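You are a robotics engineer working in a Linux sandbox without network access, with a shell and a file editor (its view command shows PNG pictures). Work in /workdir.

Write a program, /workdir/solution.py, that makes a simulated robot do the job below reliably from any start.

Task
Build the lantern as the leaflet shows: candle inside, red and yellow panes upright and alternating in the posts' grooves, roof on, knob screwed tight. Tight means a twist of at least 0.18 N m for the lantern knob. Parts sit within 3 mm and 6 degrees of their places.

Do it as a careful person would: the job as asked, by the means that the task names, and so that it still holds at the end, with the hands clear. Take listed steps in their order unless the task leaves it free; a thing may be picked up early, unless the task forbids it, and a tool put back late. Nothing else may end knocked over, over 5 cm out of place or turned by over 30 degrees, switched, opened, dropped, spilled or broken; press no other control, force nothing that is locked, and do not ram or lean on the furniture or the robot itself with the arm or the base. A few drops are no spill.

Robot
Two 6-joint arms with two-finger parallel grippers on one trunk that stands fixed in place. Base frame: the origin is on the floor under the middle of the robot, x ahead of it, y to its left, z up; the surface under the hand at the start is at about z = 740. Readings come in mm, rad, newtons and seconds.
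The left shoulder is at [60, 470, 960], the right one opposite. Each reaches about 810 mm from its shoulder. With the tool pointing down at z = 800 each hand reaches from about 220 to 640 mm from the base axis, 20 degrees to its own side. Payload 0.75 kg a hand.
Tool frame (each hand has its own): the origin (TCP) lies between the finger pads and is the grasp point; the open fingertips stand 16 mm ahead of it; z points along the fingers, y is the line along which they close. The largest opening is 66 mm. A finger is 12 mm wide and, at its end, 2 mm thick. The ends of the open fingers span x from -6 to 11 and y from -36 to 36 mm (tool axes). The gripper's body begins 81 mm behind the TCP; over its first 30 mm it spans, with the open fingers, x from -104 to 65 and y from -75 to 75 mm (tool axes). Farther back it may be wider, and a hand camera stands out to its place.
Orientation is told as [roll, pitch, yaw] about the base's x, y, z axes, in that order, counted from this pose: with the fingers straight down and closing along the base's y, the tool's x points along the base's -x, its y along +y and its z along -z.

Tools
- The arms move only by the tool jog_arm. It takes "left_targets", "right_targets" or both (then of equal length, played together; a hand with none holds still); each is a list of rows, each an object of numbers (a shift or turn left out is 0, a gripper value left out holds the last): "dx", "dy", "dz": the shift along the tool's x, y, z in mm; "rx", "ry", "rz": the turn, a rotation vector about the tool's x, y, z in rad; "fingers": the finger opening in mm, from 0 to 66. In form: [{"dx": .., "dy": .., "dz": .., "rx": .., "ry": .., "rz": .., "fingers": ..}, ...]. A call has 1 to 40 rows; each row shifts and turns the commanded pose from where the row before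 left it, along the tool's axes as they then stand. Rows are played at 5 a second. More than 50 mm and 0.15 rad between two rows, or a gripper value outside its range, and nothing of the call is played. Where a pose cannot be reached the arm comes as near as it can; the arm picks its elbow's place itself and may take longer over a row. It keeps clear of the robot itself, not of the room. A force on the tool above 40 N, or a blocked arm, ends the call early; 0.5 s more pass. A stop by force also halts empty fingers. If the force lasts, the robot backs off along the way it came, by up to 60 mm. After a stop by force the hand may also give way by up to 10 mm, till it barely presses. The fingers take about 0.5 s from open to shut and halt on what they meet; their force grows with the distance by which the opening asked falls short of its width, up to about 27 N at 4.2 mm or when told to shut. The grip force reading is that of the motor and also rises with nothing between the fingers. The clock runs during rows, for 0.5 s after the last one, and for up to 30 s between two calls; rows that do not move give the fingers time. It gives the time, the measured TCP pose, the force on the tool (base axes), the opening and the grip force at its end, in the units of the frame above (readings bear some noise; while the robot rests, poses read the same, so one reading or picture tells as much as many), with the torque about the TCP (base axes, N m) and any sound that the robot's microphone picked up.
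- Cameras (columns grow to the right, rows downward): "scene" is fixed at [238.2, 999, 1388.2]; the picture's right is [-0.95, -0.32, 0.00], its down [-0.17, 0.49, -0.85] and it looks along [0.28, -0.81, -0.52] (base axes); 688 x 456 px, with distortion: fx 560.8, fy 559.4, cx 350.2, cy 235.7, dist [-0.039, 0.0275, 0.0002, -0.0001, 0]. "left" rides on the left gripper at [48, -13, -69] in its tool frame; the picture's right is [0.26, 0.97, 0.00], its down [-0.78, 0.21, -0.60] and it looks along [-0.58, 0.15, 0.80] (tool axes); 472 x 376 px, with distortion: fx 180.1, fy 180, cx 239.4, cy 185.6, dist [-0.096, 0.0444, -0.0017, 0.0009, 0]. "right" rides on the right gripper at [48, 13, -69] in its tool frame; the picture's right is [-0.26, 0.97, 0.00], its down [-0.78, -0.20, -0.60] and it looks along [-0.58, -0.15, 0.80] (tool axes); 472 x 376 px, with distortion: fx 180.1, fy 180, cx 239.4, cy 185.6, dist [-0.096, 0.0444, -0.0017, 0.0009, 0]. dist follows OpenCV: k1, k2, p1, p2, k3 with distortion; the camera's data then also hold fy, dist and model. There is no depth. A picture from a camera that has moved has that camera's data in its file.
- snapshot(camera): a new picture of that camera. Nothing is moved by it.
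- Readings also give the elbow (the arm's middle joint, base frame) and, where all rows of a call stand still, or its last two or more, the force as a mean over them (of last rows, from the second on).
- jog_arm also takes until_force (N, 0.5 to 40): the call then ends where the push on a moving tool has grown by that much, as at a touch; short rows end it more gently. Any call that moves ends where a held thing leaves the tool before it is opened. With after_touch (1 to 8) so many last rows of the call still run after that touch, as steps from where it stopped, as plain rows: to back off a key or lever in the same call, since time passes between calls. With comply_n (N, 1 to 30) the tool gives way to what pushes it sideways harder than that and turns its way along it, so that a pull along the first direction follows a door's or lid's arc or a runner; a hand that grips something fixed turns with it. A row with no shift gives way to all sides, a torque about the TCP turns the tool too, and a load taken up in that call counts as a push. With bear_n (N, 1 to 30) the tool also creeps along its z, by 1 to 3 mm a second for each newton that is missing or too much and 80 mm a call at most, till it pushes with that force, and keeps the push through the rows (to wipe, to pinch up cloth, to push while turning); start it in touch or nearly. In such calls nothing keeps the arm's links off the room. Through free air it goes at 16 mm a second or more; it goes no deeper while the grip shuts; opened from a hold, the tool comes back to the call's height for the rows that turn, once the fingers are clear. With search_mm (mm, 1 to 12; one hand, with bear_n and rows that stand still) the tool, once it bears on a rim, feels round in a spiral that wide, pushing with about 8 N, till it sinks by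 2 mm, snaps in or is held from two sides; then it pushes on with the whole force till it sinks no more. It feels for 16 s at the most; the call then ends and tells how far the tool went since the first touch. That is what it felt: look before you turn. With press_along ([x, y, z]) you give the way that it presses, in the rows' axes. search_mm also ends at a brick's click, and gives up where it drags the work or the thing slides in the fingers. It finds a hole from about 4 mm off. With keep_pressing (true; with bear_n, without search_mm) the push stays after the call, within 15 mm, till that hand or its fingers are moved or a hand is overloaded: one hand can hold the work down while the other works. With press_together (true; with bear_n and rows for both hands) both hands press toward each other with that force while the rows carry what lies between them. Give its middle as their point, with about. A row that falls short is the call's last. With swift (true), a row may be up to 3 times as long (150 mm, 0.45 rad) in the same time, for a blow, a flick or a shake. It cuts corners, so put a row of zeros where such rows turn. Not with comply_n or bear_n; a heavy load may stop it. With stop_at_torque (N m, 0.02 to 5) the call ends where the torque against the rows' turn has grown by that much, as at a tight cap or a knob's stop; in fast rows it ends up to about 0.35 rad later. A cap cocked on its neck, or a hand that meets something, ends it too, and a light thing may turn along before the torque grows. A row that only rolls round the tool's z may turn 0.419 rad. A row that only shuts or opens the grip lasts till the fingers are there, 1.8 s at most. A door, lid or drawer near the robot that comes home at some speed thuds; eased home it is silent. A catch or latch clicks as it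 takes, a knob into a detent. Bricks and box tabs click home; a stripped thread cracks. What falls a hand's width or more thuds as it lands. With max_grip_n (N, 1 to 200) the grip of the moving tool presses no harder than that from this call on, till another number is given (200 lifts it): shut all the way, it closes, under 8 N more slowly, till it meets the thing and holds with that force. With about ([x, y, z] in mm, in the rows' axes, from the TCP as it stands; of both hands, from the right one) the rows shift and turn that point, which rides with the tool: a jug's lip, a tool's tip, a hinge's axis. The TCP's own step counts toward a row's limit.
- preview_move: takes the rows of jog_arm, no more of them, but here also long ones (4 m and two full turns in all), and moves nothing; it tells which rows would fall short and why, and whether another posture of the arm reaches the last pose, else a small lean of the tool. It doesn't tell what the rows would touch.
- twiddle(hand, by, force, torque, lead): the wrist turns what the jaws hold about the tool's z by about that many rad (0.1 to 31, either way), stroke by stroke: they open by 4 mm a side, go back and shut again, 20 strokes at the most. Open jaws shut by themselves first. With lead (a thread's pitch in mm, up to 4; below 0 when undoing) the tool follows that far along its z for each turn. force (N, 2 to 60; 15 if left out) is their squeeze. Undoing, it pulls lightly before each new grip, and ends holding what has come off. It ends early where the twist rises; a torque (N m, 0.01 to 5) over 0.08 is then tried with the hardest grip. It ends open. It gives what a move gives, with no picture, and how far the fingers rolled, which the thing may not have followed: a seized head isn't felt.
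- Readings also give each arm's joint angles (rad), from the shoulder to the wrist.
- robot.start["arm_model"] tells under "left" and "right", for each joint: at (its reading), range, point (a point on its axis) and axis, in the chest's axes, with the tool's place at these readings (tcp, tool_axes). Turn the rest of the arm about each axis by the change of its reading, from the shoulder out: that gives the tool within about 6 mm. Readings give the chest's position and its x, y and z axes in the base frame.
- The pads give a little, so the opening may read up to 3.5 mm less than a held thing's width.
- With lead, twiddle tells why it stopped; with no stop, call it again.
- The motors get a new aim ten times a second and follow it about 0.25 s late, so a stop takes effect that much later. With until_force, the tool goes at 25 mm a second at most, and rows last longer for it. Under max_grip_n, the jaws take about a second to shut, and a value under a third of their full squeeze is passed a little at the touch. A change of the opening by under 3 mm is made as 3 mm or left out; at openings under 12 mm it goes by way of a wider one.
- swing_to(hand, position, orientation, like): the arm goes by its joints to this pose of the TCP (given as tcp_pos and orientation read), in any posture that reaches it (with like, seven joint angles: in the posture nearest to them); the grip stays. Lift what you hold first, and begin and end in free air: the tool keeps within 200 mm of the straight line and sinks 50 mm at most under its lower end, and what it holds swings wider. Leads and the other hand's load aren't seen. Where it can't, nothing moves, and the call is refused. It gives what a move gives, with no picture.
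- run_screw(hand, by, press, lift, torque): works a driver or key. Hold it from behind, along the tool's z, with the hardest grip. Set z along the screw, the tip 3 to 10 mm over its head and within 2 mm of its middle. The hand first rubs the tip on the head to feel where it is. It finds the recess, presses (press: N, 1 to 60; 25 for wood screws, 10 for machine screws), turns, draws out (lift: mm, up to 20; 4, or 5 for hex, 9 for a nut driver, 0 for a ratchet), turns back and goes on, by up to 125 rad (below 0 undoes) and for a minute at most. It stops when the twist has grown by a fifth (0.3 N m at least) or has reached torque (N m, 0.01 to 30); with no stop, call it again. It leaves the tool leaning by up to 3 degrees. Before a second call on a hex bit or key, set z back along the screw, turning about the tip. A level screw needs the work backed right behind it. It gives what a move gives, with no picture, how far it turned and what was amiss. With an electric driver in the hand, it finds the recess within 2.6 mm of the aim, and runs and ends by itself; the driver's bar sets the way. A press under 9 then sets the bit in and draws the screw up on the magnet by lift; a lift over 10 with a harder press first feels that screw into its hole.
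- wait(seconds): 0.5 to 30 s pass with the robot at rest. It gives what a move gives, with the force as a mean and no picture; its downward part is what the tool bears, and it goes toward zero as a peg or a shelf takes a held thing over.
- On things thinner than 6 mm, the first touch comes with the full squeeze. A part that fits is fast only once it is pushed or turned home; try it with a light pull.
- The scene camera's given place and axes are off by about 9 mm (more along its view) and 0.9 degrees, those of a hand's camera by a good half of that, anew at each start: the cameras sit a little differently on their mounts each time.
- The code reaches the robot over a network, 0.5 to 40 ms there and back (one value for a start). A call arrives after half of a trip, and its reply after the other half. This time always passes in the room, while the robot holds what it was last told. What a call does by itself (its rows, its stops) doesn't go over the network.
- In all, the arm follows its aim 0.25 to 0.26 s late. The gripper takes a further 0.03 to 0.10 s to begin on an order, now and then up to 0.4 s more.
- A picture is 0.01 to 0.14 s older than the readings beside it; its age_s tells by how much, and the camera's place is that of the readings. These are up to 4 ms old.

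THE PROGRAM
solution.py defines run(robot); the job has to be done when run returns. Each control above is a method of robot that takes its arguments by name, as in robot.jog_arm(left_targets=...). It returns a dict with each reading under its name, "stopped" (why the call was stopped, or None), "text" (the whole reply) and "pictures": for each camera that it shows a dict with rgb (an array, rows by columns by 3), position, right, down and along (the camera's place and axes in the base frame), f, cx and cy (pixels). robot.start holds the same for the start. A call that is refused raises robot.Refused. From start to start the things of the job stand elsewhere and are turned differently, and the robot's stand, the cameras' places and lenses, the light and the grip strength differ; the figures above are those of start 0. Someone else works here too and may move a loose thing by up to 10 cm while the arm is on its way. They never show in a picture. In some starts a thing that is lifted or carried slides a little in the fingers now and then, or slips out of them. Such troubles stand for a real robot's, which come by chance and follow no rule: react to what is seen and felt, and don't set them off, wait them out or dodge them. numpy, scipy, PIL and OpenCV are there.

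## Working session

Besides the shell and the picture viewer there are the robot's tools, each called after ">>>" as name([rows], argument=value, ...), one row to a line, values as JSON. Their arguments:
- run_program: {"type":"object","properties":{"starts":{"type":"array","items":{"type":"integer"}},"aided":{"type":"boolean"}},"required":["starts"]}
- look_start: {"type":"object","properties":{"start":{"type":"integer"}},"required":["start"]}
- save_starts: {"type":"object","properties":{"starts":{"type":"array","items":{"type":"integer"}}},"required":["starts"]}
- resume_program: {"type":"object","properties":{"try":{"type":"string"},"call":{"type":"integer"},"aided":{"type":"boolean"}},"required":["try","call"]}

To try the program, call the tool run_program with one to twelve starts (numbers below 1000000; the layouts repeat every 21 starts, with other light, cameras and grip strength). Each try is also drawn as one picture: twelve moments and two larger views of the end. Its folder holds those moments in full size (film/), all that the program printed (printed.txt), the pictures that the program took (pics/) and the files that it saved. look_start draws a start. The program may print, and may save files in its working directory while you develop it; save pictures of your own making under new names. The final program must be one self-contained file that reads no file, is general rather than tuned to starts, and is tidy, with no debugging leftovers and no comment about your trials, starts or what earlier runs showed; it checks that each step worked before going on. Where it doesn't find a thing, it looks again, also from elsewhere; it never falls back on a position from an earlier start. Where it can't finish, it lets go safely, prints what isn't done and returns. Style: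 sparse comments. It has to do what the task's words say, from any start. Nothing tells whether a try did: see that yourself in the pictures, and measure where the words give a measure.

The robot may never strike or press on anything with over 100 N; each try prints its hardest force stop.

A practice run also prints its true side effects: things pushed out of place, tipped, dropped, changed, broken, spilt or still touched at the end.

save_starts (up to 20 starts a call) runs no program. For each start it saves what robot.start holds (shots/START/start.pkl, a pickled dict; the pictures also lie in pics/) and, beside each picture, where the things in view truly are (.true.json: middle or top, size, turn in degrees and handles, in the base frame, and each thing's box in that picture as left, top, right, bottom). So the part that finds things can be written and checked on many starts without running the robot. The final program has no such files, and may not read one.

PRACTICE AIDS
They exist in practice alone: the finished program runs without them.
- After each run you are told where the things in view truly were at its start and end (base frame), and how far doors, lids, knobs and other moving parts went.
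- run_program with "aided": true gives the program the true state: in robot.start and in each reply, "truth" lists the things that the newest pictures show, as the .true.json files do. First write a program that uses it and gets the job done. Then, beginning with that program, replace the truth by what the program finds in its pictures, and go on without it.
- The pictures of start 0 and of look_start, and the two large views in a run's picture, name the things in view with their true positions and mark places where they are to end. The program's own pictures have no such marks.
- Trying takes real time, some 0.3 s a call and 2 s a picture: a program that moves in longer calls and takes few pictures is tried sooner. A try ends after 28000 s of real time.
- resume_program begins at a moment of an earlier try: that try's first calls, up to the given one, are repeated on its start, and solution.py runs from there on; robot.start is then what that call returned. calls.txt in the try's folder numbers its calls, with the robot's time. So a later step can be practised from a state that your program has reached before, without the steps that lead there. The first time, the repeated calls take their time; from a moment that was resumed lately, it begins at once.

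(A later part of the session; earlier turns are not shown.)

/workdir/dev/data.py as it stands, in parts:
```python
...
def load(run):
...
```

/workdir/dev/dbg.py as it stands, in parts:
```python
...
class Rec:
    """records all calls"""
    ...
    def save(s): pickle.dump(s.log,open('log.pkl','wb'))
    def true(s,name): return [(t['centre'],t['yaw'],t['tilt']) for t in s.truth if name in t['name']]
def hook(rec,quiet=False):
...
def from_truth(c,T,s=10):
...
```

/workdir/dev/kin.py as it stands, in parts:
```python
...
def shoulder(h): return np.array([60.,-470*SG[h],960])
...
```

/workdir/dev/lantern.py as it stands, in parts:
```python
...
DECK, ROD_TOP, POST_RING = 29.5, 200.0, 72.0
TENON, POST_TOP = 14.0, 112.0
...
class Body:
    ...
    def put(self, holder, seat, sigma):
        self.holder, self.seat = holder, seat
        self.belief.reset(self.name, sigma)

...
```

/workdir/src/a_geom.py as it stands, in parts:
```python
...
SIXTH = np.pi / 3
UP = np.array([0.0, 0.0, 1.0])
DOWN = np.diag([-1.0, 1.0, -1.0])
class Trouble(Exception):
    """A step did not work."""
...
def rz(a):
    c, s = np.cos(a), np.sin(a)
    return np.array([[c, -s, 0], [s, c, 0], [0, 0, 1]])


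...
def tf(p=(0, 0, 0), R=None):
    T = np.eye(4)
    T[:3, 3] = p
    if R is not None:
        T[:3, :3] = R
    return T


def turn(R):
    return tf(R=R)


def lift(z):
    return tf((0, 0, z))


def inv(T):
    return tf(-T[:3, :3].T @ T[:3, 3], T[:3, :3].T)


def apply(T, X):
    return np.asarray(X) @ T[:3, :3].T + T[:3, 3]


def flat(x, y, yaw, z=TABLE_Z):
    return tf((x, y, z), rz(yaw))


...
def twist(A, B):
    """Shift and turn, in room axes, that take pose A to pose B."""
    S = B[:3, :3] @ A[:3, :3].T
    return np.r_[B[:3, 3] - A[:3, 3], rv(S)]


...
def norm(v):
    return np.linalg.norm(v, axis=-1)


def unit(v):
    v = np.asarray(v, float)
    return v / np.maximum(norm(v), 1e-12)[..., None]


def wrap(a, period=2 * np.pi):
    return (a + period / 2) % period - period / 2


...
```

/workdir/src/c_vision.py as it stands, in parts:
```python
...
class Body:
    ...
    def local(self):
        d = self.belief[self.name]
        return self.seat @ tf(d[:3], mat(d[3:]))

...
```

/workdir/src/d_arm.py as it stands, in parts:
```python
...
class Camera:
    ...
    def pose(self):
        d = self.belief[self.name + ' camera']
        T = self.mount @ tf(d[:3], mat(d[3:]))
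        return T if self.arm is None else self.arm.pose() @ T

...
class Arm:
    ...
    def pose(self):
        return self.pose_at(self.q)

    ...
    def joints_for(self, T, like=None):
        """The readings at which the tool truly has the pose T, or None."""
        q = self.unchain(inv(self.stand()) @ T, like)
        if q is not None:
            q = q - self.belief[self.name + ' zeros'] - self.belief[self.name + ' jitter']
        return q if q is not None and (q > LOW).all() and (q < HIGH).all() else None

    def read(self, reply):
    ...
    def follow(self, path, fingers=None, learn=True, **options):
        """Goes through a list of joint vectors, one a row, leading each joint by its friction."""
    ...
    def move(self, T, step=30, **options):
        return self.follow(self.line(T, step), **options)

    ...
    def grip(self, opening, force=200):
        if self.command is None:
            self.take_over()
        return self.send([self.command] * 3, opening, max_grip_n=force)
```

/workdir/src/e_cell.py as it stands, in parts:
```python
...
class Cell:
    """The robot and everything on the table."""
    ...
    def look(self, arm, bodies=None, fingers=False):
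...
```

```bash
cd /workdir; cat src/c_vision.py src/d_arm.py
```

```text
# ---------------------------------------------------------------- pictures

TONE = np.array([[.3, .9, .5], [.4, -.9, .5], [.3, 0, -1]], np.float32)


class View:
    """One picture. T is the camera's pose, free marks the pixels that the fingers do not hide."""

    def __init__(self, picture):
        self.rgb = np.asarray(picture['rgb'])[..., :3]
        self.height, self.width = self.rgb.shape[:2]
        self.f = np.array([picture['f'], picture.get('fy', picture['f'])], float)
        self.centre = np.array([picture['cx'], picture['cy']], float)
        self.dist = np.asarray(picture.get('dist', np.zeros(5)), float)
        u, _, v = np.linalg.svd(np.c_[picture['right'], picture['down'], picture['along']])
        self.told = tf(picture['position'], u @ v)
        self.T = self.told
        pixels = self.rgb.reshape(-1, 3)[::7].astype(float)
        bright = pixels.max(1)
        pale = pixels[(pixels.min(1) > .75 * bright) & (bright >= np.percentile(bright, 70))]
        white = np.median(pale, 0) if len(pale) > 50 else np.full(3, 200.0)
        self.img = (self.rgb / np.maximum(white, 120)).astype(np.float32)
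        self.tone = self.img @ TONE
        self.free = np.ones((self.height, self.width), bool)

    def project(self, X):
        P = apply(inv(self.T), X)
        z = np.maximum(P[..., 2], 1.0)
        x, y = P[..., 0] / z, P[..., 1] / z
        r = np.minimum(x * x + y * y, 4)
        k1, k2, p1, p2, k3 = self.dist
        g = 1 + r * (k1 + r * (k2 + r * k3))
        uv = np.stack([x * g + 2 * p1 * x * y + p2 * (r + 2 * x * x),
                       y * g + p1 * (r + 2 * y * y) + 2 * p2 * x * y], -1)
        return np.where(P[..., 2:] > 10, uv * self.f + self.centre, -1e4)

    def rays(self, uv):
        K = np.array([[self.f[0], 0, self.centre[0]], [0, self.f[1], self.centre[1]], [0, 0, 1]])
        xy = cv2.undistortPointsIter(np.asarray(uv, float).reshape(-1, 1, 2), K, self.dist, None, None, (3, 30, 1e-4))
        return np.c_[xy[:, 0], np.ones(len(xy))] @ self.T[:3, :3].T

    def sees(self, uv):
        u, v = uv[..., 0], uv[..., 1]
        inside = (u > 3) & (u < self.width - 4) & (v > 3) & (v < self.height - 4)
        return inside & self.free[np.clip(v + .5, 0, self.height - 1).astype(int),
                                  np.clip(u + .5, 0, self.width - 1).astype(int)]

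    def hide(self, scene, margin=7):
        us, vs = np.arange(1, self.width, 3), np.arange(1, self.height, 3)
        hit = cast(scene, self.T[:3, 3], self.rays(grid(us, vs)))[0] < 1e8
        mask = cv2.resize(hit.reshape(len(us), -1).T.astype(np.uint8), (self.width, self.height))
        self.free = self.free & (cv2.dilate(mask, np.ones((margin, margin))) == 0)

    def slopes(self, X):
        """Pixels per mm of shift along each room axis: points x 2 x 3."""
        return np.stack([self.project(X + d) - self.project(X - d) for d in np.eye(3) * .01], -1) * 50


def sample(image, uv):
    maps = uv.reshape(len(uv), -1, 2).astype(np.float32)
    parts = [cv2.remap(image, m[..., 0], m[..., 1], cv2.INTER_LINEAR, borderMode=cv2.BORDER_REPLICATE)
             for m in np.array_split(maps, len(maps) // 30000 + 1)]
    return np.concatenate(parts).reshape(uv.shape[:-1] + image.shape[2:])


class Outline:
    """The visible edge points of a shape, with the step in colour that is due across each."""

    def __init__(self, view, shape, T, others=(), gap=2.5):
        eye = view.T[:3, 3]
        origin = (eye - T[:3, 3]) @ T[:3, :3]
        front1, front2 = (((origin - shape.a) * n).sum(1) > 0 for n in (shape.n1, shape.n2))
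        edge = np.flatnonzero(np.where(shape.smooth, front1 ^ front2, front1 | front2))
        a, b = unit(shape.a[edge] - origin), unit(shape.b[edge] - origin)
        pixels = norm(a - b) * view.f[0]
        count = np.clip(np.round(pixels / gap), pixels > .8, 80).astype(int)
        t = (np.arange(count.sum()) - np.repeat(np.cumsum(count) - count, count) + .5) / np.repeat(count, count)
        edge = np.repeat(edge, count)
        near, far = norm(shape.a[edge] - origin), norm(shape.b[edge] - origin)
        t = t * near / (t * near + (1 - t) * far)
        X = shape.a[edge] + t[:, None] * (shape.b[edge] - shape.a[edge])
        keep = view.sees(view.project(apply(T, X)))
        edge, X, t = edge[keep], X[keep], t[keep]
        W = apply(T, X)
        uv, ray = view.project(W), W - eye
        along = unit(shape.b[edge] - shape.a[edge]) @ T[:3, :3].T
        side = unit(np.cross(ray, along)) * norm(ray)[:, None] / view.f[0]
        outward = (shape.n1[edge] + shape.n2[edge]) @ T[:3, :3].T * .03
        hit, colour = cast([(shape, T), *others], eye,
                           np.vstack([ray + outward] + [ray + k * side for k in (.7, -.7, 2, -2)]))
        colour = colour.reshape(5, len(ray), 3)
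        step = (colour[1] - colour[2]) @ TONE
        normal = unit(view.project(W + .1 * along) - uv)[:, ::-1] * [-1, 1]
        normal *= np.sign(((view.project(W + side) - uv) * normal).sum(1))[:, None]
        clean = np.nan_to_num(norm(colour[3] - colour[1]) + norm(colour[4] - colour[2]), nan=9) < .25
        keep = ((1 - hit[:len(ray)]) * norm(ray) < .3) & (np.nan_to_num(norm(step)) > .11)
        self.edge, self.t, self.X, self.uv, self.normal, self.step, self.clean = (
            v[keep] for v in (edge, t, X, uv, normal, step, clean))
        self.found, self.weight = self.uv, np.zeros(len(self.uv))

    def __len__(self):
        return len(self.uv)

    def agreement(self, view, uv, blur, pick=slice(None)):
        """How well the steps show at uv (trials x points x 2), from 0 to 1 for each trial."""
        image = cv2.GaussianBlur(view.tone, (0, 0), blur)
        normal, step = self.normal[pick] * blur, self.step[pick]
        seen = sample(image, uv + normal) - sample(image, uv - normal)
        along = (seen * unit(step)).sum(-1)
        return (np.clip(along / (.35 * norm(step)), 0, 1) * np.clip(along / (norm(seen) + 1e-6), 0, 1)
                * view.sees(uv)).mean(-1)

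    def match(self, view, reach, around=None):
        """Finds each point's step within reach pixels along its normal."""
        around = self.uv if around is None else around
        s = np.arange(-reach - 1.5, reach + 1.51, .5)
        tangent = self.normal[:, ::-1] * [1, -1]
        uv = (around[:, None, None] + s[None, :, None, None] * self.normal[:, None, None]
              + np.array([-1., 0, 1])[None, None, :, None] * tangent[:, None, None])
        profile = sample(view.tone, uv).mean(2)
        seen, s = profile[:, 3:] - profile[:, :-3], (s[3:] + s[:-3]) / 2
        along = np.einsum('nsc,nc->ns', seen, unit(self.step))
        strength = np.minimum(along, .5 * norm(self.step)[:, None]) * np.clip(along / (norm(seen) + 1e-6), 0, 1)
        peak = (along[:, 1:-1] >= along[:, :-2]) & (along[:, 1:-1] > along[:, 2:])
        score = np.where(peak, strength[:, 1:-1] * (1 - .5 * (s[1:-1] / (reach + .5)) ** 2), 0)
        i, j = np.arange(len(self)), score.argmax(1) + 1
        a, b, c = along[i, j - 1], along[i, j], along[i, j + 1]
        offset = s[j] + .25 * np.clip((a - c) / np.minimum(a - 2 * b + c, -1e-6), -1, 1)
        self.found = around + offset[:, None] * self.normal
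        self.weight = np.clip((score[i, j - 1] - .025) / .06, 0, 1) * np.where(self.clean, 1, .3) * view.sees(self.found)

    def misses(self, view, T):
        return ((view.project(apply(T, self.X)) - self.found) * self.normal).sum(1)


# ---------------------------------------------------------------- what is known

class Belief:
    """One Gaussian over the arms' errors and the poses of all things, in named blocks."""

    def __init__(self):
        self.x, self.P, self.blocks = np.zeros(0), np.zeros((0, 0)), {}

    def reset(self, name, sigma):
        if name not in self.blocks:
            self.blocks[name] = np.arange(len(sigma)) + len(self.x)
            self.x, self.P = np.pad(self.x, (0, len(sigma))), np.pad(self.P, (0, len(sigma)))
        i = self.blocks[name]
        self.x[i] = self.P[i, :] = self.P[:, i] = 0
        self.loosen(name, sigma)

    def loosen(self, name, sigma):
        i = self.blocks[name]
        self.P[i, i] += np.square(sigma)

    def __getitem__(self, name):
        return self.x[self.blocks[name]]

    def slopes(self, pose, names):
        """The twist of pose() per unit of each state."""
        J, start = np.zeros((6, len(self.x))), pose()
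        for i in np.concatenate([self.blocks[n] for n in names]):
            if self.P[i, i] > 0:
                self.x[i] += 1e-5
                moved = pose()
                self.x[i] -= 1e-5
                S = moved[:3, :3] @ start[:3, :3].T
                J[:, i] = np.r_[moved[:3, 3] - start[:3, 3], S[2, 1], S[0, 2], S[1, 0]] * 1e5
        return J


class Body:
    """A thing whose pose is that of its holder (None for the room), a seat on it and a small unknown rest."""

    def __init__(self, belief, name, shape):
        self.belief, self.name, self.shape = belief, name, shape
        self.holder = self.seat = None
        self.fit, self.points = 0.0, 0

    def put(self, holder, seat, sigma):
        self.holder, self.seat = holder, seat
        self.belief.reset(self.name, sigma)

    def loosen(self, sigma):
        self.belief.loosen(self.name, sigma)

    def local(self):
        d = self.belief[self.name]
        return self.seat @ tf(d[:3], mat(d[3:]))

    def pose(self):
        return self.local() if self.holder is None else self.holder.pose() @ self.local()

    def names(self):
        return [self.name] + ([] if self.holder is None else self.holder.names())

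    def seen(self, fit=.6, points=12):
        return self.fit >= fit and self.points >= points


def relative_slopes(belief, camera, body, camera_slopes):
    """Twist of the body against the camera, about the body's origin, per unit of each state."""
    J = belief.slopes(body.pose, body.names()) - camera_slopes
    J[:3] -= np.cross(camera_slopes[3:].T, body.pose()[:3, 3] - camera.pose()[:3, 3]).T
    return J


def twist_slopes(view, T, X):
    """Pixels per unit of twist of the pose T: points x 2 x 6."""
    W = apply(T, X)
    A = view.slopes(W)
    return np.concatenate([A, np.cross((W - T[:3, 3])[:, None], A)], 2)


def search(view, outline, A, spread):
    """The likeliest pixel places of an outline whose pose has the covariance spread."""
    pick = slice(None, None, len(outline) // 120 + 1)
    values, vectors = np.linalg.eigh(spread)
    root = vectors * np.sqrt(np.maximum(values, 0))
    B = A[pick] @ root
    rng = np.random.default_rng(0)
    mean, cov = np.zeros(6), np.eye(6) * 1.4
    for count, blur in ((2500, 2.2), (700, 1.7), (400, 1.3), (300, 1.0)):
        trials = np.vstack([mean, rng.multivariate_normal(mean, cov, count)])
        score = outline.agreement(view, outline.uv[pick] + np.einsum('nck,hk->hnc', B, trials), blur, pick)
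        order = np.argsort(.004 * (trials ** 2).sum(1) - score)
        mean = trials[order[0]]
        near = trials[order[:25]] - mean
        cov = np.linalg.inv(np.linalg.inv(near.T @ near / 25 + np.eye(6) * 1e-3)
                            + np.einsum('nck,ncl->kl', B, B) / len(B) / (1.5 * blur) ** 2)
    return outline.uv + A @ root @ mean


def absorb(belief, view, camera, bodies, backdrop):
    """Updates the belief with the edges of the bodies in one picture, leaving out those that do not fit."""
    x0, bodies = belief.x.copy(), list(bodies)
    for body in bodies:
        body.fit, body.points = 0.0, 0
    while bodies:
        belief.x = x0.copy()
        H, outlines = fit_edges(belief, view, camera, bodies, backdrop)
        for body in bodies:
            outline = outlines.get(body)
            body.points = len(outline) if outline else 0
            good = (outline.weight > 0) & (np.abs(outline.misses(view, body.pose())) < 1) if outline else 0.0
            body.fit = np.mean(good)
        bad = [b for b in outlines if b.fit < .45]
        if not bad:
            P = np.linalg.solve(np.eye(len(H)) + belief.P @ H, belief.P)
            belief.P = (P + P.T) / 2
            view.outlines = outlines
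            return
        worst = min(b.fit for b in bad)
        bodies = [b for b in outlines if b.fit >= min(.45, worst + .15)]
    belief.x = x0
    view.T, view.outlines = camera.pose(), {}


def fit_edges(belief, view, camera, bodies, backdrop):
    x0, n = belief.x.copy(), len(belief.x)
    H, outlines = np.zeros((n, n)), {}
    for stage in range(3):
        view.T = camera.pose()
        scene = {b: (b.shape, b.pose()) for b in [*backdrop, *bodies]}
        camera_slopes = belief.slopes(camera.pose, camera.names())
        outlines, slopes = {}, {}
        for body in bodies:
            outline = Outline(view, *scene[body], [v for b, v in scene.items() if b is not body])
            if len(outline) < 8:
                continue
            J = relative_slopes(belief, camera, body, camera_slopes)
            around, reach = None, (3, 2.5, 1.5)[stage]
            if stage == 0:
                A, spread = twist_slopes(view, body.pose(), outline.X), J @ belief.P @ J.T
                if np.einsum('nck,kl,ncl->', A, spread, A) / len(A) > 1.5 ** 2:
                    around = search(view, outline, A, spread)
            outline.match(view, reach, around)
            outlines[body], slopes[body] = outline, J
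        for step in range(3):
            H, g = np.zeros((n, n)), np.zeros(n)
            for body, outline in outlines.items():
                T = body.pose()
                A = np.einsum('nc,nck->nk', outline.normal, twist_slopes(view, T, outline.X))
                miss = outline.misses(view, T)
                # The points of one edge share much of their error.
                w = outline.weight / (.3 ** 2 + .2 ** 2 * np.bincount(outline.edge)[outline.edge])
                if stage or step:
                    w = w / (1 + (miss / (1.5, .8, .5)[stage]) ** 2)
                H += slopes[body].T @ (A.T @ (w[:, None] * A)) @ slopes[body]
                g += slopes[body].T @ (A.T @ (w * miss))
            belief.x = x0 + np.linalg.solve(np.eye(n) + belief.P @ H, belief.P @ (H @ (belief.x - x0) - g))
            view.T = camera.pose()
    return H, outlines
# ---------------------------------------------------------------- the arms

UPPER_ARM, FOREARM, HAND = np.array([59.55, 0, 300.0]), 300.0, 199.7
FRICTION = np.array([3.3, 11, 7, 1.5, 1.5, 5]) * 1e-3
JITTER = np.array([1.2, 1.5, 1.8, 2.5, 2.5, 2.5]) * 1e-3
LOW = np.array([-3.0, -1.7, .3, -3.0, -1.78, -2.95])
HIGH = np.array([3.0, 1.17, 2.9, 3.0, 2.14, 2.95])


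class Camera:
    """A camera on a hand or in the room, with the unknown error of its mount."""

    def __init__(self, belief, name, arm, told, sigma):
        self.belief, self.name, self.arm, self.mount = belief, name, arm, told
        belief.reset(name + ' camera', sigma)

    def pose(self):
        d = self.belief[self.name + ' camera']
        T = self.mount @ tf(d[:3], mat(d[3:]))
        return T if self.arm is None else self.arm.pose() @ T

    def names(self):
        return [self.name + ' camera'] + ([] if self.arm is None else self.arm.names())


class Arm:
    """One arm. Joint vectors are readings; poses are true ones, as far as the belief knows them."""

    def __init__(self, robot, belief, name):
        self.robot, self.belief, self.name = robot, belief, name
        self.side = 1 if name == 'left' else -1
        self.signs = np.array([-self.side, 1, 1, -self.side, 1, -self.side])
        model, chest = robot.start['arm_model'][name], robot.start['chest position']
        self.shoulder = np.round(np.add(model['point'][1], chest))
        belief.reset(name + ' zeros', [.02, .012, .012, .06, .05, .06])
        belief.reset(name + ' stand', [9, 7, 4, .004, .004])
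        self.command, self.lag, self.way = None, np.zeros((2, 6)), np.zeros(6)
        self.read(robot.start)
        told = View(robot.start['pictures'][name]).told
        self.camera = Camera(belief, name, self, inv(self.chain(self.q)) @ told, [4, 4, 8, .008, .008, .008])
        self.tips = {side: Body(belief, f'{name} finger {side}', FINGERTIPS[side]) for side in (1, -1)}

    def chain(self, q):
        upper = rz(q[0]) @ ry(q[1])
        fore = upper @ ry(q[2])
        R = fore @ rz(q[3]) @ ry(q[4]) @ rz(q[5])
        return tf(self.shoulder + upper @ UPPER_ARM + fore[:, 2] * FOREARM + R[:, 2] * HAND, R)

    def unchain(self, T, like=None):
        wrist = T[:3, 3] - T[:3, 2] * HAND - self.shoulder
        upper, crook = norm(UPPER_ARM), np.arctan2(UPPER_ARM[0], UPPER_ARM[2])
        cos = (wrist @ wrist - upper ** 2 - FOREARM ** 2) / (2 * upper * FOREARM)
        if cos > 1:
            return None
        bend, pan = np.arccos(cos), np.arctan2(wrist[1], wrist[0])
        lean = (np.arctan2(norm(wrist[:2]), wrist[2]) - crook
                - np.arctan2(FOREARM * np.sin(bend), upper + FOREARM * np.cos(bend)))
        M = (rz(pan) @ ry(lean + bend + crook)).T @ T[:3, :3]
        q = np.array([pan, lean, bend + crook, np.arctan2(M[1, 2], M[0, 2]),
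                      np.arccos(np.clip(M[2, 2], -1, 1)), np.arctan2(M[2, 1], -M[2, 0])])
        if like is not None:
            flipped = np.r_[q[:3], wrap(q[3] + np.pi), -q[4], wrap(q[5] + np.pi)]
            q = min(q, flipped, key=lambda v: abs(v[3] - like[3]) + abs(v[4] - like[4]))
        return q

    def stand(self):
        d = self.belief[self.name + ' stand']
        return tf(self.shoulder + d[:3], rx(d[3]) @ ry(d[4])) @ tf(-self.shoulder)

    def pose_at(self, q):
        return self.stand() @ self.chain(q + self.belief[self.name + ' zeros'] + self.belief[self.name + ' jitter'])

    def pose(self):
        return self.pose_at(self.q)

    def names(self):
        return [self.name + part for part in (' zeros', ' stand', ' jitter')]

    def joints_for(self, T, like=None):
        """The readings at which the tool truly has the pose T, or None."""
        q = self.unchain(inv(self.stand()) @ T, like)
        if q is not None:
            q = q - self.belief[self.name + ' zeros'] - self.belief[self.name + ' jitter']
        return q if q is not None and (q > LOW).all() and (q < HIGH).all() else None

    def read(self, reply):
        q = np.array(reply[self.name + '_joint angles'], float)[[0, 1, 3, 4, 5, 6]] * self.signs
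        roll, pitch, yaw = reply[self.name + '_orientation']
        other = self.unchain(tf(reply[self.name + '_tcp_pos'], rz(yaw) @ ry(pitch) @ rx(roll) @ DOWN), q)
        self.q = q if other is None or np.abs(other - q).max() > .008 else (q + other) / 2
        self.opening = reply[self.name + '_grip_width']
        self.squeeze = reply[self.name + '_grip_force']
        self.reply = reply
        self.belief.reset(self.name + ' jitter', JITTER)

    def sag(self, q):
        """How far each joint's aim has to lead for the arm's own weight."""
        upper, fore = np.sin(q[1] + .2), np.sin(q[1] + q[2])
        forearm = rz(q[0]) @ ry(q[1] + q[2])
        load = np.cross(self.chain(q)[:3, 2], -UP)
        pitch, roll, wrist = load @ forearm[:, 1], load @ forearm[:, 2], load @ (forearm @ rz(q[3]))[:, 1]
        return -1e-3 * np.array([0, 14 * upper + 8 * fore + 3 * pitch, 13 * fore + 2 * pitch, 6 * roll, 6 * wrist, 0])

    def aim_for(self, q, way):
        lag = np.where(way > 0, self.lag[0], np.where(way < 0, self.lag[1], self.lag.mean(0)))
        return q + self.sag(q) + way * FRICTION + lag

    def take_over(self):
        """Gives the arm an aim that is known, close to where it stands."""
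        self.command = self.q + self.sag(self.q)
        T = self.chain(self.command)
        like = np.insert(self.command * self.signs, 2, 0)
        self.read(self.robot.swing_to(
            hand=self.name, position=T[:3, 3].tolist(), like=like.tolist(),
            orientation=Rotation.from_matrix(T[:3, :3] @ DOWN).as_euler('xyz').tolist()))

    def send(self, aims, fingers=None, **options):
        """Plays a list of joint aims. Returns why it was stopped, if it was."""
        if self.command is None:
            self.take_over()
        rows, last = [], self.command
        for aim in aims:
            A, B = self.chain(last), self.chain(aim)
            d = twist(A, B)
            count = int(max(norm(d[:3]) / 46, norm(d[3:]) / .14)) + 1
            for k in range(count):
                step = inv(self.chain(last + (aim - last) * k / count)) @ self.chain(last + (aim - last) * (k + 1) / count)
                rows.append(dict(zip(('dx', 'dy', 'dz', 'rx', 'ry', 'rz'), np.r_[step[:3, 3], rv(step[:3, :3])].tolist())))
            last = aim
        if fingers is not None:
            rows[0]['fingers'] = float(fingers)
        self.command = last
        for k in range(0, len(rows), 40):
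            reply = self.robot.jog_arm(**{self.name + '_targets': rows[k:k + 40]}, **options)
            self.read(reply)
            if reply['stopped']:
                self.command = None
                return reply['stopped']
        return None

    def follow(self, path, fingers=None, learn=True, **options):
        """Goes through a list of joint vectors, one a row, leading each joint by its friction."""
        aims, last, way = [], self.q, np.zeros(6)
        for k, q in enumerate(path):
            ahead = path[min(k + 1, len(path) - 1)] - last
            moving = np.abs(ahead) > 1.2e-3
            way = np.where(moving, np.sign(ahead), way)
            last = np.where(moving, q, last)
            aims.append(self.aim_for(q, way))
        start, self.way = self.q, way
        stopped = self.send(aims, fingers, **options)
        if learn and not stopped:
            miss = np.clip(path[-1] - self.q, -.01, .01) * (np.abs(self.q - start) > 3e-3)
            self.lag += .25 * miss * np.array([way > 0, way < 0])
        return stopped

    def line(self, T, step, swing=.13):
        """Joint vectors along the straight way to T, slowing down at its end."""
        start = self.pose()
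        d = twist(start, T)
        count = int(max(norm(d[:3]) / step, norm(d[3:]) / swing)) + 1
        shares = np.r_[np.arange(1, count), [count - .3, count - .08] if count > 1 or norm(d[:3]) > 6 else [], count] / count
        path, like = [], self.q
        for share in shares:
            like = self.joints_for(between(start, T, share), like)
            if like is None or np.abs(like - (path[-1] if path else self.q)).max() > .6:
                raise Trouble(f'the {self.name} arm cannot reach a pose')
            path.append(like)
        return path

    def move(self, T, step=30, **options):
        return self.follow(self.line(T, step), **options)

    def settle(self, T, point=(0, 0, 0), within=1.0, tries=5, height=2.0):
        """Nudges the tool until its point lies within so many mm, sideways, of where the pose T has it."""
        goal = self.joints_for(T, self.q)
        if goal is None:
            raise Trouble(f'the {self.name} arm cannot reach a pose')
        for _ in range(tries):
            miss = apply(self.pose_at(goal), point) - apply(self.pose(), point)
            gap = goal - self.q
            if norm(miss[:2]) < within and abs(miss[2]) < height and np.abs(gap).max() < .012:
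                return True
            way = np.sign(gap) * (np.abs(gap) > np.array([1, 2, 2.5, 1.5, 2, 5]) * 1e-3)
            aim = np.where(way == 0, self.command,
                           np.where(way == self.way, self.command + .8 * gap, self.aim_for(goal - .2 * gap, way)))
            self.way = np.where(way == 0, self.way, way)
            if self.send([aim]):
                break
        return False

    def grip(self, opening, force=200):
        if self.command is None:
            self.take_over()
        return self.send([self.command] * 3, opening, max_grip_n=force)
```

```bash
cd /workdir; cat src/e_cell.py dev/dbg.py dev/build.py dev/t1.py dev/mont.py
```

```text
# ---------------------------------------------------------------- the work place

class Cell:
    """The robot and everything on the table."""

    def __init__(self, robot):
        self.robot, self.belief = robot, Belief()
        self.left, self.right = self.arms = [Arm(robot, self.belief, name) for name in ('left', 'right')]
        told = View(robot.start['pictures']['scene']).told
        self.scene = Camera(self.belief, 'scene', None, told, [7, 7, 12, .014, .014, .014])
        self.bodies = []
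        self.base, self.roof = self.body('base', BASE), self.body('roof', ROOF)
        self.candle, self.knob = self.body('candle', CANDLE), self.body('knob', KNOB)
        self.post_rack, self.pane_rack = self.body('post rack', POST_RACK), self.body('pane rack', PANE_RACK)
        self.posts = [self.body(f'post {k}', POST) for k in range(6)]
        self.panes = [self.body(f'pane {k}', PANES['red' if k % 2 else 'yellow']) for k in range(6)]

    def body(self, name, shape):
        self.bodies.append(Body(self.belief, name, shape))
        return self.bodies[-1]

    def placed(self):
        return [b for b in self.bodies if b.seat is not None]

    def picture(self, camera):
        view = View(self.robot.snapshot(camera=camera.name)['pictures'][camera.name])
        view.T = camera.pose()
        return view

    def mask_fingers(self, view, arm):
        view.T = arm.camera.pose()
        view.hide([(FINGERS[side], arm.pose() @ tf((0, side * arm.opening / 2, 0))) for side in (1, -1)])

    def find_fingers(self, arm, view):
        for side, tip in arm.tips.items():
            tip.put(arm, tf((0, side * arm.opening / 2, 0)), [0, .1, 0, 0, 0, 0])
        absorb(self.belief, view, arm.camera, arm.tips.values(), [])

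    def look(self, arm, bodies=None, fingers=False):
        view = self.picture(arm.camera)
        if fingers:
            self.find_fingers(arm, view)
        self.mask_fingers(view, arm)
        self.belief.loosen(arm.name + ' zeros', [3e-4] * 6)
        absorb(self.belief, view, arm.camera, self.placed() if bodies is None else bodies, self.placed())
        return view
import pickle, time, os
import lantern as LN
from lantern import *
np.set_printoptions(precision=2,suppress=True,linewidth=200)
def draw(view,s=2,tint=True):
    im=cv2.resize(view.rgb[...,::-1],None,fx=s,fy=s,interpolation=cv2.INTER_CUBIC)
    if tint:
        m=cv2.resize((~view.free).astype('uint8'),None,fx=s,fy=s); im[cv2.morphologyEx(m,cv2.MORPH_GRADIENT,np.ones((2,2)))>0]=(255,120,0)
    for b,E in getattr(view,'outlines',{}).items():
        uv=getattr(E,'final',E.uv); miss=np.abs(((uv-E.found)*E.normal).sum(1))
        for u,w,m in zip(uv,E.weight,miss):
            x,y=np.round((u+.5)*s-.5).astype(int); im[max(y,0):y+(2 if s>2 else 1),max(x,0):x+(2 if s>2 else 1)]=(0,255,0) if w>0 and m<1 else (255,0,255)
    return im
class Rec:
    """records all calls"""
    def __init__(s,robot): s.robot=robot; s.log=[('start',{},robot.start)]; s.start=robot.start; s.Refused=robot.Refused; s.truth=robot.start.get('truth'); s.n=0
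    def __getattr__(s,n):
        def f(**k):
            r=getattr(s.robot,n)(**k); s.n+=1; s.log.append((n,k,r))
            if r.get('truth'): s.truth=r['truth']
            if r.get('stopped'): print('   STOP',s.n,n,r['stopped'])
            return r
        return f
    def save(s): pickle.dump(s.log,open('log.pkl','wb'))
    def true(s,name): return [(t['centre'],t['yaw'],t['tilt']) for t in s.truth if name in t['name']]
def hook(rec,quiet=False):
    os.makedirs('ov',exist_ok=True); ab=LN.absorb
    def absorb(belief,view,camera,bodies,backdrop):
        bodies=list(bodies); ab(belief,view,camera,bodies,backdrop)
        for b,E in view.outlines.items(): E.final=view.project(apply(b.pose(),E.X))
        if bodies and 'finger' in bodies[0].name: return
        cv2.imwrite(f'ov/{rec.n:04d}_{camera.name}.jpg',draw(view,3),[1,88])
        if not quiet: print(f'  [{rec.n} {camera.name}]',' '.join(f"{b.name.replace(' ','')}:{b.fit:.2f}/{b.points}" for b in bodies if b.points))
    LN.absorb=absorb
def from_truth(c,T,s=10):
    def one(n): return [t for t in T if n in t['name']]
    sg=[s,s,0,0,0,s/100]
    for b,n in ((c.base,'base'),(c.roof,'roof'),(c.candle,'candle')):
        t=one(n)[0]; b.put(None,flat(*t['centre'][:2],np.radians(t['yaw'])),sg if n!='candle' else [s,s,0,0,0,0])
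    t=one('knob')[0]; c.knob.put(None,flat(*t['centre'][:2],np.radians(t['yaw']),754)@turn(ry(np.pi/2))@lift(-20),[0,s,s,.2,0,0])
    ts=one('post'); c.post_rack.put(None,flat(*np.mean([t['centre'][:2] for t in ts],0),np.radians(ts[0]['yaw'])),sg)
    for k,p in enumerate(c.posts): p.put(c.post_rack,tf((25*(1-2*(k//3)),55*(k%3-1),22.)),[.2,.2,0,.005,.005,.02])
    ts=one('pane'); c.pane_rack.put(None,flat(*np.mean([t['centre'][:2] for t in ts],0),np.radians(ts[0]['yaw']))@tf((0,2.4,0)),sg)
    for k,p in enumerate(c.panes): p.put(c.pane_rack,tf((93*(k%3-1),32*(2*(k//3)-1),8.),rx(.045)),[.7,.5,0,.02,.003,.01])
import glob
def build(): return '\n\n'.join(open(f).read() for f in sorted(glob.glob('/workdir/src/*.py')))
if __name__=='__main__': open('/workdir/dev/lantern.py','w').write(build())
from dbg import *; from mont import mont
import sys
class Fake:
    Refused=Exception
    def __init__(s,L): s.start=L[0][2]
    def snapshot(s,camera): return s.cur
for run in ('006_start0','006_start4'):
    L=pickle.load(open(f'../runs/{run}/log.pkl','rb')); rb=Fake(L); c=Cell(rb); from_truth(c,L[0][2]['truth']); ims=[]; n={'left':0,'right':0}
    for e in L[1:]:
        if e[0]!='snapshot':
            for a in c.arms: a.read(e[2])
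            continue
        h=e[1]['camera']
        if h=='scene': continue
        n[h]+=1
        if n[h]>12 or n[h] in (2,4): continue
        a=getattr(c,h); rb.cur=e[2]; t0=time.time(); v=c.look(a,fingers=n[h]<6); ims.append(draw(v))
        if n[h] in (1,6,8,12): print(h,n[h],round(time.time()-t0,1),c.belief[h+' zeros']*57.3,c.belief[h+' stand'][:3],a.camera.mount[:3,:3]@c.belief[h+' camera'][:3],' '.join(f"{b.name.replace(' ','')}:{b.fit:.2f}" for b in c.bodies if b.points))
    for b in c.bodies[:6]: print(b.name,c.belief[b.name],end='; ')
    print()
    if run=='006_start0': mont([ims[i][:560] for i in (4,5,11,13)],'../tmp/m.png',2,.9)
import sys,cv2,numpy as np
def mont(ims,out,cols=3,s=1.0,labels=None):
    L=[cv2.resize(a,None,fx=s,fy=s,interpolation=cv2.INTER_CUBIC) if s!=1 else a.copy() for a in ims]
    H=max(a.shape[0] for a in L); W=max(a.shape[1] for a in L)
    rows=(len(L)+cols-1)//cols; M=np.zeros((rows*H,cols*W,3),np.uint8)
    for i,a in enumerate(L):
        if labels: cv2.putText(a,str(labels[i]),(3,14),0,.5,(0,255,0),1)
        M[i//cols*H:i//cols*H+a.shape[0],i%cols*W:i%cols*W+a.shape[1]]=a
    cv2.imwrite(out,M)
if __name__=='__main__':
    cols=int(sys.argv[1]); s=float(sys.argv[2]); fs=sys.argv[3:]
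    mont([cv2.imread(f) for f in fs],'/workdir/tmp/m.png',cols,s,[f.split('/')[-1] for f in fs])
```

View /workdir/start0/pics/000_scene.png

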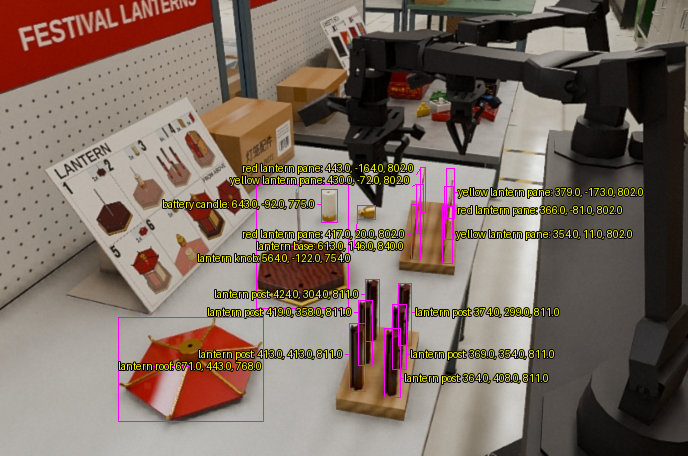

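```bash
cd /workdir; ls shots/0 shots/0/pics; python3 - <<'E'
import json,pickle,glob
import numpy as np
for s in range(20):
    T={}
    for f in glob.glob(f'shots/{s}/pics/*.true.json')+glob.glob(f'shots/{s}/*.true.json'):
        j=json.load(open(f))
        L=j if isinstance(j,list) else j.get('things',j)
        for t in L: T[t['name']]=t
    if s==0:
        for t in T.values(): print(t)
    def c(n):
        v=[t['centre'][:2]+[t['yaw']] for k,t in T.items() if n in k]
        return np.round(np.mean(v,0)).astype(int).tolist() if v else None
    print(s,*[f'{n}:{c(n)}' for n in ('base','candle','knob','roof','post','pane')])
E
```

```text
shots/0:
pics
start.pkl

shots/0/pics:
000_left.json
000_left.png
000_left.true.json
000_right.json
000_right.png
000_right.true.json
000_scene.json
000_scene.png
000_scene.true.json
{'name': 'lantern base', 'centre': [613.0, 146.0, 840.0], 'size': [200.0, 173.0, 200.0], 'yaw': -8.0, 'tilt': 0, 'foot_top_z': [740.0, 940.0], 'box': [128, 140, 218, 259]}
{'name': 'battery candle', 'centre': [643.0, -92.0, 775.0], 'size': [34.0, 34.0, 70.0], 'yaw': 0.0, 'tilt': 0, 'foot_top_z': [740.0, 810.0]}
{'name': 'lantern post', 'centre': [424.0, 304.0, 811.0], 'size': [18.0, 21.0, 126.0], 'yaw': -175.0, 'tilt': 0, 'foot_top_z': [748.0, 874.0], 'box': [262, 106, 290, 135]}
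{'name': 'yellow lantern pane', 'centre': [430.0, -72.0, 802.0], 'size': [62.0, 3.0, 108.0], 'yaw': -82.0, 'tilt': 3, 'foot_top_z': [748.0, 856.0], 'box': [-155, 6, 55, 66]}
{'name': 'red lantern pane', 'centre': [443.0, -164.0, 802.0], 'size': [62.0, 3.0, 108.0], 'yaw': -82.0, 'tilt': 3, 'foot_top_z': [748.0, 856.0], 'box': [-151, 14, -28, 49]}
{'name': 'lantern roof', 'centre': [671.0, 443.0, 768.0], 'size': [224.0, 196.0, 56.0], 'yaw': -77.0, 'tilt': 0, 'foot_top_z': [740.0, 796.0], 'box': [248, 194, 313, 253]}
{'name': 'lantern knob', 'centre': [564.0, -122.0, 754.0], 'size': [29.0, 29.0, 40.0], 'yaw': 33.0, 'tilt': 90, 'foot_top_z': [740.0, 769.0], 'box': [15, 124, 46, 142]}
0 base:[613, 146, -8] candle:[643, -92, 0] knob:[564, -122, 33] roof:[671, 443, -77] post:[424, 304, -175] pane:[436, -118, -82]
1 base:[545, 167, -120] candle:[320, 146, -98] knob:[684, -180, 49] roof:[591, 455, 92] post:[386, 344, 179] pane:[498, -180, -64]
2 base:[382, 6, 177] candle:[587, -21, -146] knob:[597, -110, 103] roof:[587, 280, 64] post:[352, 243, 174] pane:[540, -366, -69]
3 base:[589, 158, -22] candle:[677, -71, -94] knob:[527, -315, 34] roof:[603, 462, 84] post:[429, 347, 178] pane:[444, -156, -89]
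4 base:[488, 102, -81] candle:[640, -6, -72] knob:[418, -294, 179] roof:[606, 352, 172] post:[417, 299, 174] pane:[552, -242, -90]
5 base:[446, 83, -160] candle:[681, 83, -178] knob:[416, -78, -40] roof:[639, 379, 89] post:[454, 250, -178] pane:[621, -346, -102]
6 base:[617, 137, -11] candle:[437, 94, 18] knob:[432, 18, -30] roof:[715, 462, 167] post:[460, 344, -176] pane:[498, -253, -82]
7 base:[632, -113, 81] candle:[342, -133, 167] knob:[595, -351, 68] roof:[606, 158, -103] post:[402, 280, 176] pane:[464, -192, -92]
8 base:[614, 88, 76] candle:[466, 112, 41] knob:[417, -14, -67] roof:[622, 402, 5] post:[442, 228, -180] pane:[572, -262, -73]
9 base:[578, -15, -110] candle:[721, -214, -169] knob:[646, -256, -55] roof:[714, 258, -83] post:[550, 173, 180] pane:[554, -372, -94]
10 base:[557, 245, -25] candle:[630, -112, -23] knob:[482, 46, -175] roof:[570, 497, -173] post:[386, 435, 177] pane:[462, -184, -88]
11 base:[527, 123, 177] candle:[382, -131, -89] knob:[707, -224, 29] roof:[608, 379, -93] post:[446, 291, 178] pane:[529, -247, -104]
12 base:[635, 112, -86] candle:[690, -76, 12] knob:[600, -83, -108] roof:[677, 486, -17] post:[491, 361, -163] pane:[500, -226, -85]
13 base:[524, 31, 178] candle:[648, -121, 68] knob:[625, -295, -94] roof:[606, 289, 180] post:[429, 210, -165] pane:[484, -278, -64]
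14 base:[633, 238, -119] candle:[435, 282, -15] knob:[607, -119, 20] roof:[640, 579, 90] post:[446, 355, -177] pane:[438, -114, -93]
15 base:[526, 251, 168] candle:[633, 12, 110] knob:[384, -241, -83] roof:[579, 497, 85] post:[408, 421, 173] pane:[522, -85, -71]
16 base:[604, 153, 168] candle:[402, 84, -174] knob:[404, -125, -131] roof:[656, 406, 179] post:[449, 391, 166] pane:[554, -236, -110]
17 base:[515, 185, 69] candle:[520, -334, -91] knob:[562, -105, 87] roof:[622, 470, -100] post:[425, 373, 174] pane:[471, -144, -89]
18 base:[411, 180, 177] candle:[640, -64, 122] knob:[647, 264, -25] roof:[588, 435, 100] post:[345, 399, 177] pane:[486, -170, -92]
19 base:[465, 169, 93] candle:[532, -49, -12] knob:[591, -252, 122] roof:[633, 482, -87] post:[420, 330, 159] pane:[463, -148, -86]
```

```bash
cd /workdir; python3 - <<'E'
import re
s=open('src/d_arm.py').read()
s=s.replace('''    def settle(self''','''    def travel(self, T, **options):
        """Like move, but the wrist rolls the way round that its range allows."""
        start, goal = self.pose(), self.joints_for(T)
        if goal is None:
            raise Trouble(f'the {self.name} arm cannot reach a pose')
        count = int(max(norm(T[:3, 3] - start[:3, 3]) / 42, np.abs(goal - self.q).max() / .125)) + 1
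        path = []
        for share in np.r_[np.arange(1, count), count - .4, count - .1] / count:
            axis = unit(start[:3, 2] + share * (T[:3, 2] - start[:3, 2]))
            at = start[:3, 3] + share * (T[:3, 3] - start[:3, 3])
            q = self.joints_for(pointing(at, axis, np.r_[self.shoulder[:2] - at[:2], 0] - 400 * UP))
            plain = self.q + share * (goal - self.q)
            path.append(plain if q is None or np.abs(q - plain)[:5].max() > .7 else np.r_[q[:5], plain[5]])
        return self.follow(path + [goal], **options)

    def settle(self''')
open('src/d_arm.py','w').write(s)
s=open('src/a_geom.py').read()
s=s.replace('''def wrap(''','''def pointing(p, z, x):
    """The pose at p with this z axis and an x axis as near to x as can be."""
    y = unit(np.cross(z, x))
    return tf(p, np.c_[np.cross(y, unit(z)), y, unit(z)])


def wrap(''')
open('src/a_geom.py','w').write(s)
E
cat >> dev/dbg.py <<'E'
def ckpt(c,rec,name,extra=None):
    rb=c.robot; c.robot=None
    for a in c.arms: a.robot=None
    pickle.dump((c,extra),open(f'ck_{name}.pkl','wb')); c.robot=rb
    for a in c.arms: a.robot=rb
    print(f'CKPT {name} call {rec.n}')
def restore(rec,path):
    c,extra=pickle.load(open(path,'rb')); c.robot=rec
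    for a in c.arms: a.robot=rec
    return c,extra
def st(a,tag=''):
    r=a.reply; T=a.pose(); n=a.name
    print(f"{tag:12s} t={r['time']:.0f} p={T[:3,3].round(1)} z={T[:2,2].round(3)} F={r[n+'_wrist_force']} M={r[n+'_moment']} w={a.opening} g={a.squeeze}")
E
python3 dev/build.py
cat > solution.py <<'E'
import sys; sys.path.insert(0,'/workdir/dev')
from dbg import *
def run(robot):
    rec=Rec(robot); hook(rec)
    try: go(rec)
    finally: rec.save()
def go(rec):
    c=Cell(rec); from_truth(c,rec.truth); a=c.left
    a.grip(34)
    R=c.post_rack.pose()[:3,3]; B=c.base.pose()[:3,3]
    for p,yaw in ((R,0),(R,-1.2),(B,-1.2),(B,0),(R,1.0)):
        T=flat(p[0],p[1],yaw,1000)@turn(DOWN)@tf((30,0,0))
        a.travel(T); print('travel err',twist(a.pose(),T)*[1,1,1,57,57,57]); c.look(a,fingers=True)
    print(c.belief['left zeros']*57.3,c.belief['left stand'][:3])
    post=c.posts[0]
    def grasp(h): return post.pose()@tf((0,0,POST_TOP+h),rz(-np.pi/2)@DOWN)@tf((-3.5,0,0))
    a.travel(grasp(40)); print('err',twist(a.pose(),grasp(40))*[1,1,1,57,57,57]); c.look(a,fingers=True)
    n=rec.n; print(a.settle(grasp(22)),rec.n-n,twist(a.pose(),grasp(22))*[1,1,1,57,57,57]); c.look(a)
    a.move(grasp(-8),15); print('err',twist(a.pose(),grasp(-8))*[1,1,1,57,57,57]); c.look(a)
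    n=rec.n; print(a.settle(grasp(-8)),rec.n-n,twist(a.pose(),grasp(-8))*[1,1,1,57,57,57]); c.look(a)
    st(a,'before'); a.grip(0); st(a,'gripped'); c.look(a); print(rec.true('post'))
    post.put(a,inv(a.pose())@post.pose(),[.5,.3,1,.02,.02,.02])
    a.move(lift(20)@a.pose(),5); st(a,'lift'); a.move(lift(100)@a.pose()); st(a,'lift'); c.look(a); print(rec.true('post'))
    ckpt(c,rec,'held')
    print('in hand',c.belief[post.name])
    def place(h): return c.base.pose()@turn(rz(K*SIXTH))@tf((POST_RING,0,DECK+h))@inv(post.local())
    K=[k for k in range(6) for K in [k] if 1][0]
    best=None
    for K in range(6):
        q=a.joints_for(place(0)); print(K,q)
    K=0
    T=place(0); T[2,3]=1080
    a.move(tf((0,0,1080-a.pose()[2,3]))@a.pose()); a.travel(T); c.look(a)
    a.move(place(40)); c.look(a); a.move(place(20),10); c.look(a)
    for i in range(2):
        n=rec.n; print(a.settle(place(18),point=apply(post.local(),(0,0,-TENON)),within=.6),rec.n-n,twist(a.pose(),place(18))*[1,1,1,57,57,57]); c.look(a)
    print('in hand',c.belief[post.name]); print(rec.true('post'),rec.true('base'))
    ckpt(c,rec,'over')
    for h in (14,10,6,2,-2,-6):
        a.move(place(h),4,learn=False); st(a,f'h={h}'); print('     post in base',twist(c.base.pose()@turn(rz(K*SIXTH))@tf((POST_RING,0,DECK)),post.pose())*[1,1,1,57,57,57],a.reply['text'][-100:] if 'sound' in a.reply['text'].lower() else '')
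    c.look(a); print(a.reply['text']); print(rec.true('post'))
    a.grip(30); c.look(a); print(rec.true('post'))
    a.move(lift(60)@a.pose(),10); c.look(a); print(rec.true('post'),rec.true('base'))
E
```

```text
(no output)
```

>>> run_program(starts=[18], aided=true)

```text
start 18: the program ran to its end; ended at 57 s after 55 calls; force stops 0; side effects: none; picture: runs/008_start18/film.png
truly, at the start (base frame, mm): lantern base middle [411.0, 180.0, 840.0], turned 177.0 degrees; battery candle middle [640.0, -64.0, 775.0], turned 122.0 degrees; lantern post middle [301.0, 512.0, 811.0], turned 177.0 degrees; lantern post middle [298.0, 457.0, 811.0], turned 177.0 degrees; lantern post middle [296.0, 402.0, 811.0], turned 177.0 degrees; lantern post middle [351.0, 509.0, 811.0], turned 177.0 degrees; lantern post middle [348.0, 454.0, 811.0], turned 177.0 degrees; lantern post middle [345.0, 399.0, 811.0], turned 177.0 degrees; yellow lantern pane middle [427.0, -28.0, 802.0], turned -92.0 degrees; red lantern pane middle [424.0, -121.0, 802.0], turned -92.0 degrees; yellow lantern pane middle [421.0, -214.0, 802.0], turned -92.0 degrees; red lantern pane middle [491.0, -30.0, 802.0], turned -92.0 degrees; yellow lantern pane middle [488.0, -123.0, 802.0], turned -92.0 degrees; red lantern pane middle [484.0, -216.0, 802.0], turned -92.0 degrees; lantern roof middle [588.0, 435.0, 768.0], turned 100.0 degrees; lantern knob middle [647.0, 264.0, 754.0], turned -25.0 degrees
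truly, at the end (base frame, mm): lantern base middle [411.0, 180.0, 840.0], turned 177.0 degrees; battery candle middle [640.0, -64.0, 775.0], turned 122.0 degrees; lantern post middle [339.0, 184.0, 817.0], turned 176.0 degrees; lantern post middle [298.0, 457.0, 811.0], turned 177.0 degrees; lantern post middle [296.0, 402.0, 811.0], turned 177.0 degrees; lantern post middle [351.0, 509.0, 811.0], turned 177.0 degrees; lantern post middle [348.0, 454.0, 811.0], turned 177.0 degrees; lantern post middle [345.0, 399.0, 811.0], turned 177.0 degrees; yellow lantern pane middle [427.0, -28.0, 802.0], turned -92.0 degrees; red lantern pane middle [424.0, -121.0, 802.0], turned -92.0 degrees; yellow lantern pane middle [421.0, -214.0, 802.0], turned -92.0 degrees; red lantern pane middle [491.0, -30.0, 802.0], turned -92.0 degrees; yellow lantern pane middle [488.0, -123.0, 802.0], turned -92.0 degrees; red lantern pane middle [484.0, -216.0, 802.0], turned -92.0 degrees; lantern roof middle [588.0, 435.0, 768.0], turned 100.0 degrees; lantern knob middle [647.0, 264.0, 754.0], turned -25.0 degrees
0.2, -2.7, 3.4] M=[0.02, 0.06, 0.05] w=17.0 g=33.6
     post in base [-0.09  0.16 10.64 -0.16  0.04 -0.35] 
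h=6          t=50 p=[337.  187.9 877.9] z=[-0.01 -0.  ] F=[1.1, -0.4, 3.4] M=[0.07, 0.12, -0.03] w=17.0 g=33.0
     post in base [-0.24  0.24  5.94 -0.09  0.08 -0.16] 
h=2          t=50 p=[337.3 187.6 873.6] z=[-0.01 -0.  ] F=[1.5, -1.2, 3.7] M=[0.04, 0.1, -0.06] w=17.0 g=33.0
     post in base [ 0.08 -0.12  1.64 -0.13  0.04 -0.16] 
h=-2         t=51 p=[337.2 187.7 870.9] z=[-0.01 -0.  ] F=[1.3, -0.7, 5.9] M=[0.17, 0.15, 0.0] w=17.0 g=33.1
     post in base [-0.02 -0.06 -1.11 -0.12  0.07 -0.17] 
h=-6         t=52 p=[338.1 186.4 870.9] z=[-0.   -0.01] F=[1.0, -1.4, 14.3] M=[0.34, 0.29, -0.1] w=17.0 g=33.3
     post in base [ 1.32 -1.95 -1.08 -0.49 -0.21 -0.13] 
  [51 left] base:0.91/188 postrack:1.00/13 post0:0.77/26
time: 52.5
left_tcp_pos: [336.4, 178.2, 872.4]
left_orientation: [-0.026, 0.066, 1.522]
left_wrist_force: [1.0, -1.4, 14.3]
left_moment: [0.34, 0.29, -0.1]
left_grip_width: 17.0
left_grip_force: 33.3
left_joint angles: [0.796, 0.267, 0.0, 1.874, 0.04, 0.935, 2.297]
left_elbow: [156.1, 372.0, 1234.2]
right_tcp_pos: [399.7, -591.5, 947.4]
right_orientation: [0.007, 0.026, -0.002]
right_wrist_force: [0.3, -0.1, 0.2]
right_moment: [0.08, 0.06, 0.03]
right_grip_width: 66.0
right_grip_force: 0.0
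right_joint angles: [-0.342, 0.087, 0.0, 1.847, -0.002, 1.234, -0.34]
right_elbow: [140.8, -499.2, 1254.1]
left joints allow a turn about the tool's z of: [5.236, -0.698]
chest position: [-0.1, -0.1, 960.1]
chest axes: [[1.0, 0.0, 0.0002], [0.0, 1.0, 0.0], [-0.0002, 0.0, 1.0]]
[([339.0, 184.0, 817.0], 176.0, 1), ([298.0, 457.0, 811.0], 177.0, 0), ([296.0, 402.0, 811.0], 177.0, 0), ([351.0, 509.0, 811.0], 177.0, 0), ([348.0, 454.0, 811.0], 177.0, 0), ([345.0, 399.0, 811.0], 177.0, 0)]
  [53 left] base:0.93/176 postrack:0.98/55 post0:0.59/56 post1:0.66/29 post2:0.89/35 post5:1.00/27
[([339.0, 184.0, 817.0], 176.0, 0), ([298.0, 457.0, 811.0], 177.0, 0), ([296.0, 402.0, 811.0], 177.0, 0), ([351.0, 509.0, 811.0], 177.0, 0), ([348.0, 454.0, 811.0], 177.0, 0), ([345.0, 399.0, 811.0], 177.0, 0)]
  [55 left] base:0.88/222 roof:0.92/12 knob:0.79/19 postrack:0.96/55 post0:0.15/71 post1:0.59/29 post2:0.84/31 post5:1.00/27
[([339.0, 184.0, 817.0], 176.0, 0), ([298.0, 457.0, 811.0], 177.0, 0), ([296.0, 402.0, 811.0], 177.0, 0), ([351.0, 509.0, 811.0], 177.0, 0), ([348.0, 454.0, 811.0], 177.0, 0), ([345.0, 399.0, 811.0], 177.0, 0)] [([411.0, 180.0, 840.0], 177.0, 0)]
```

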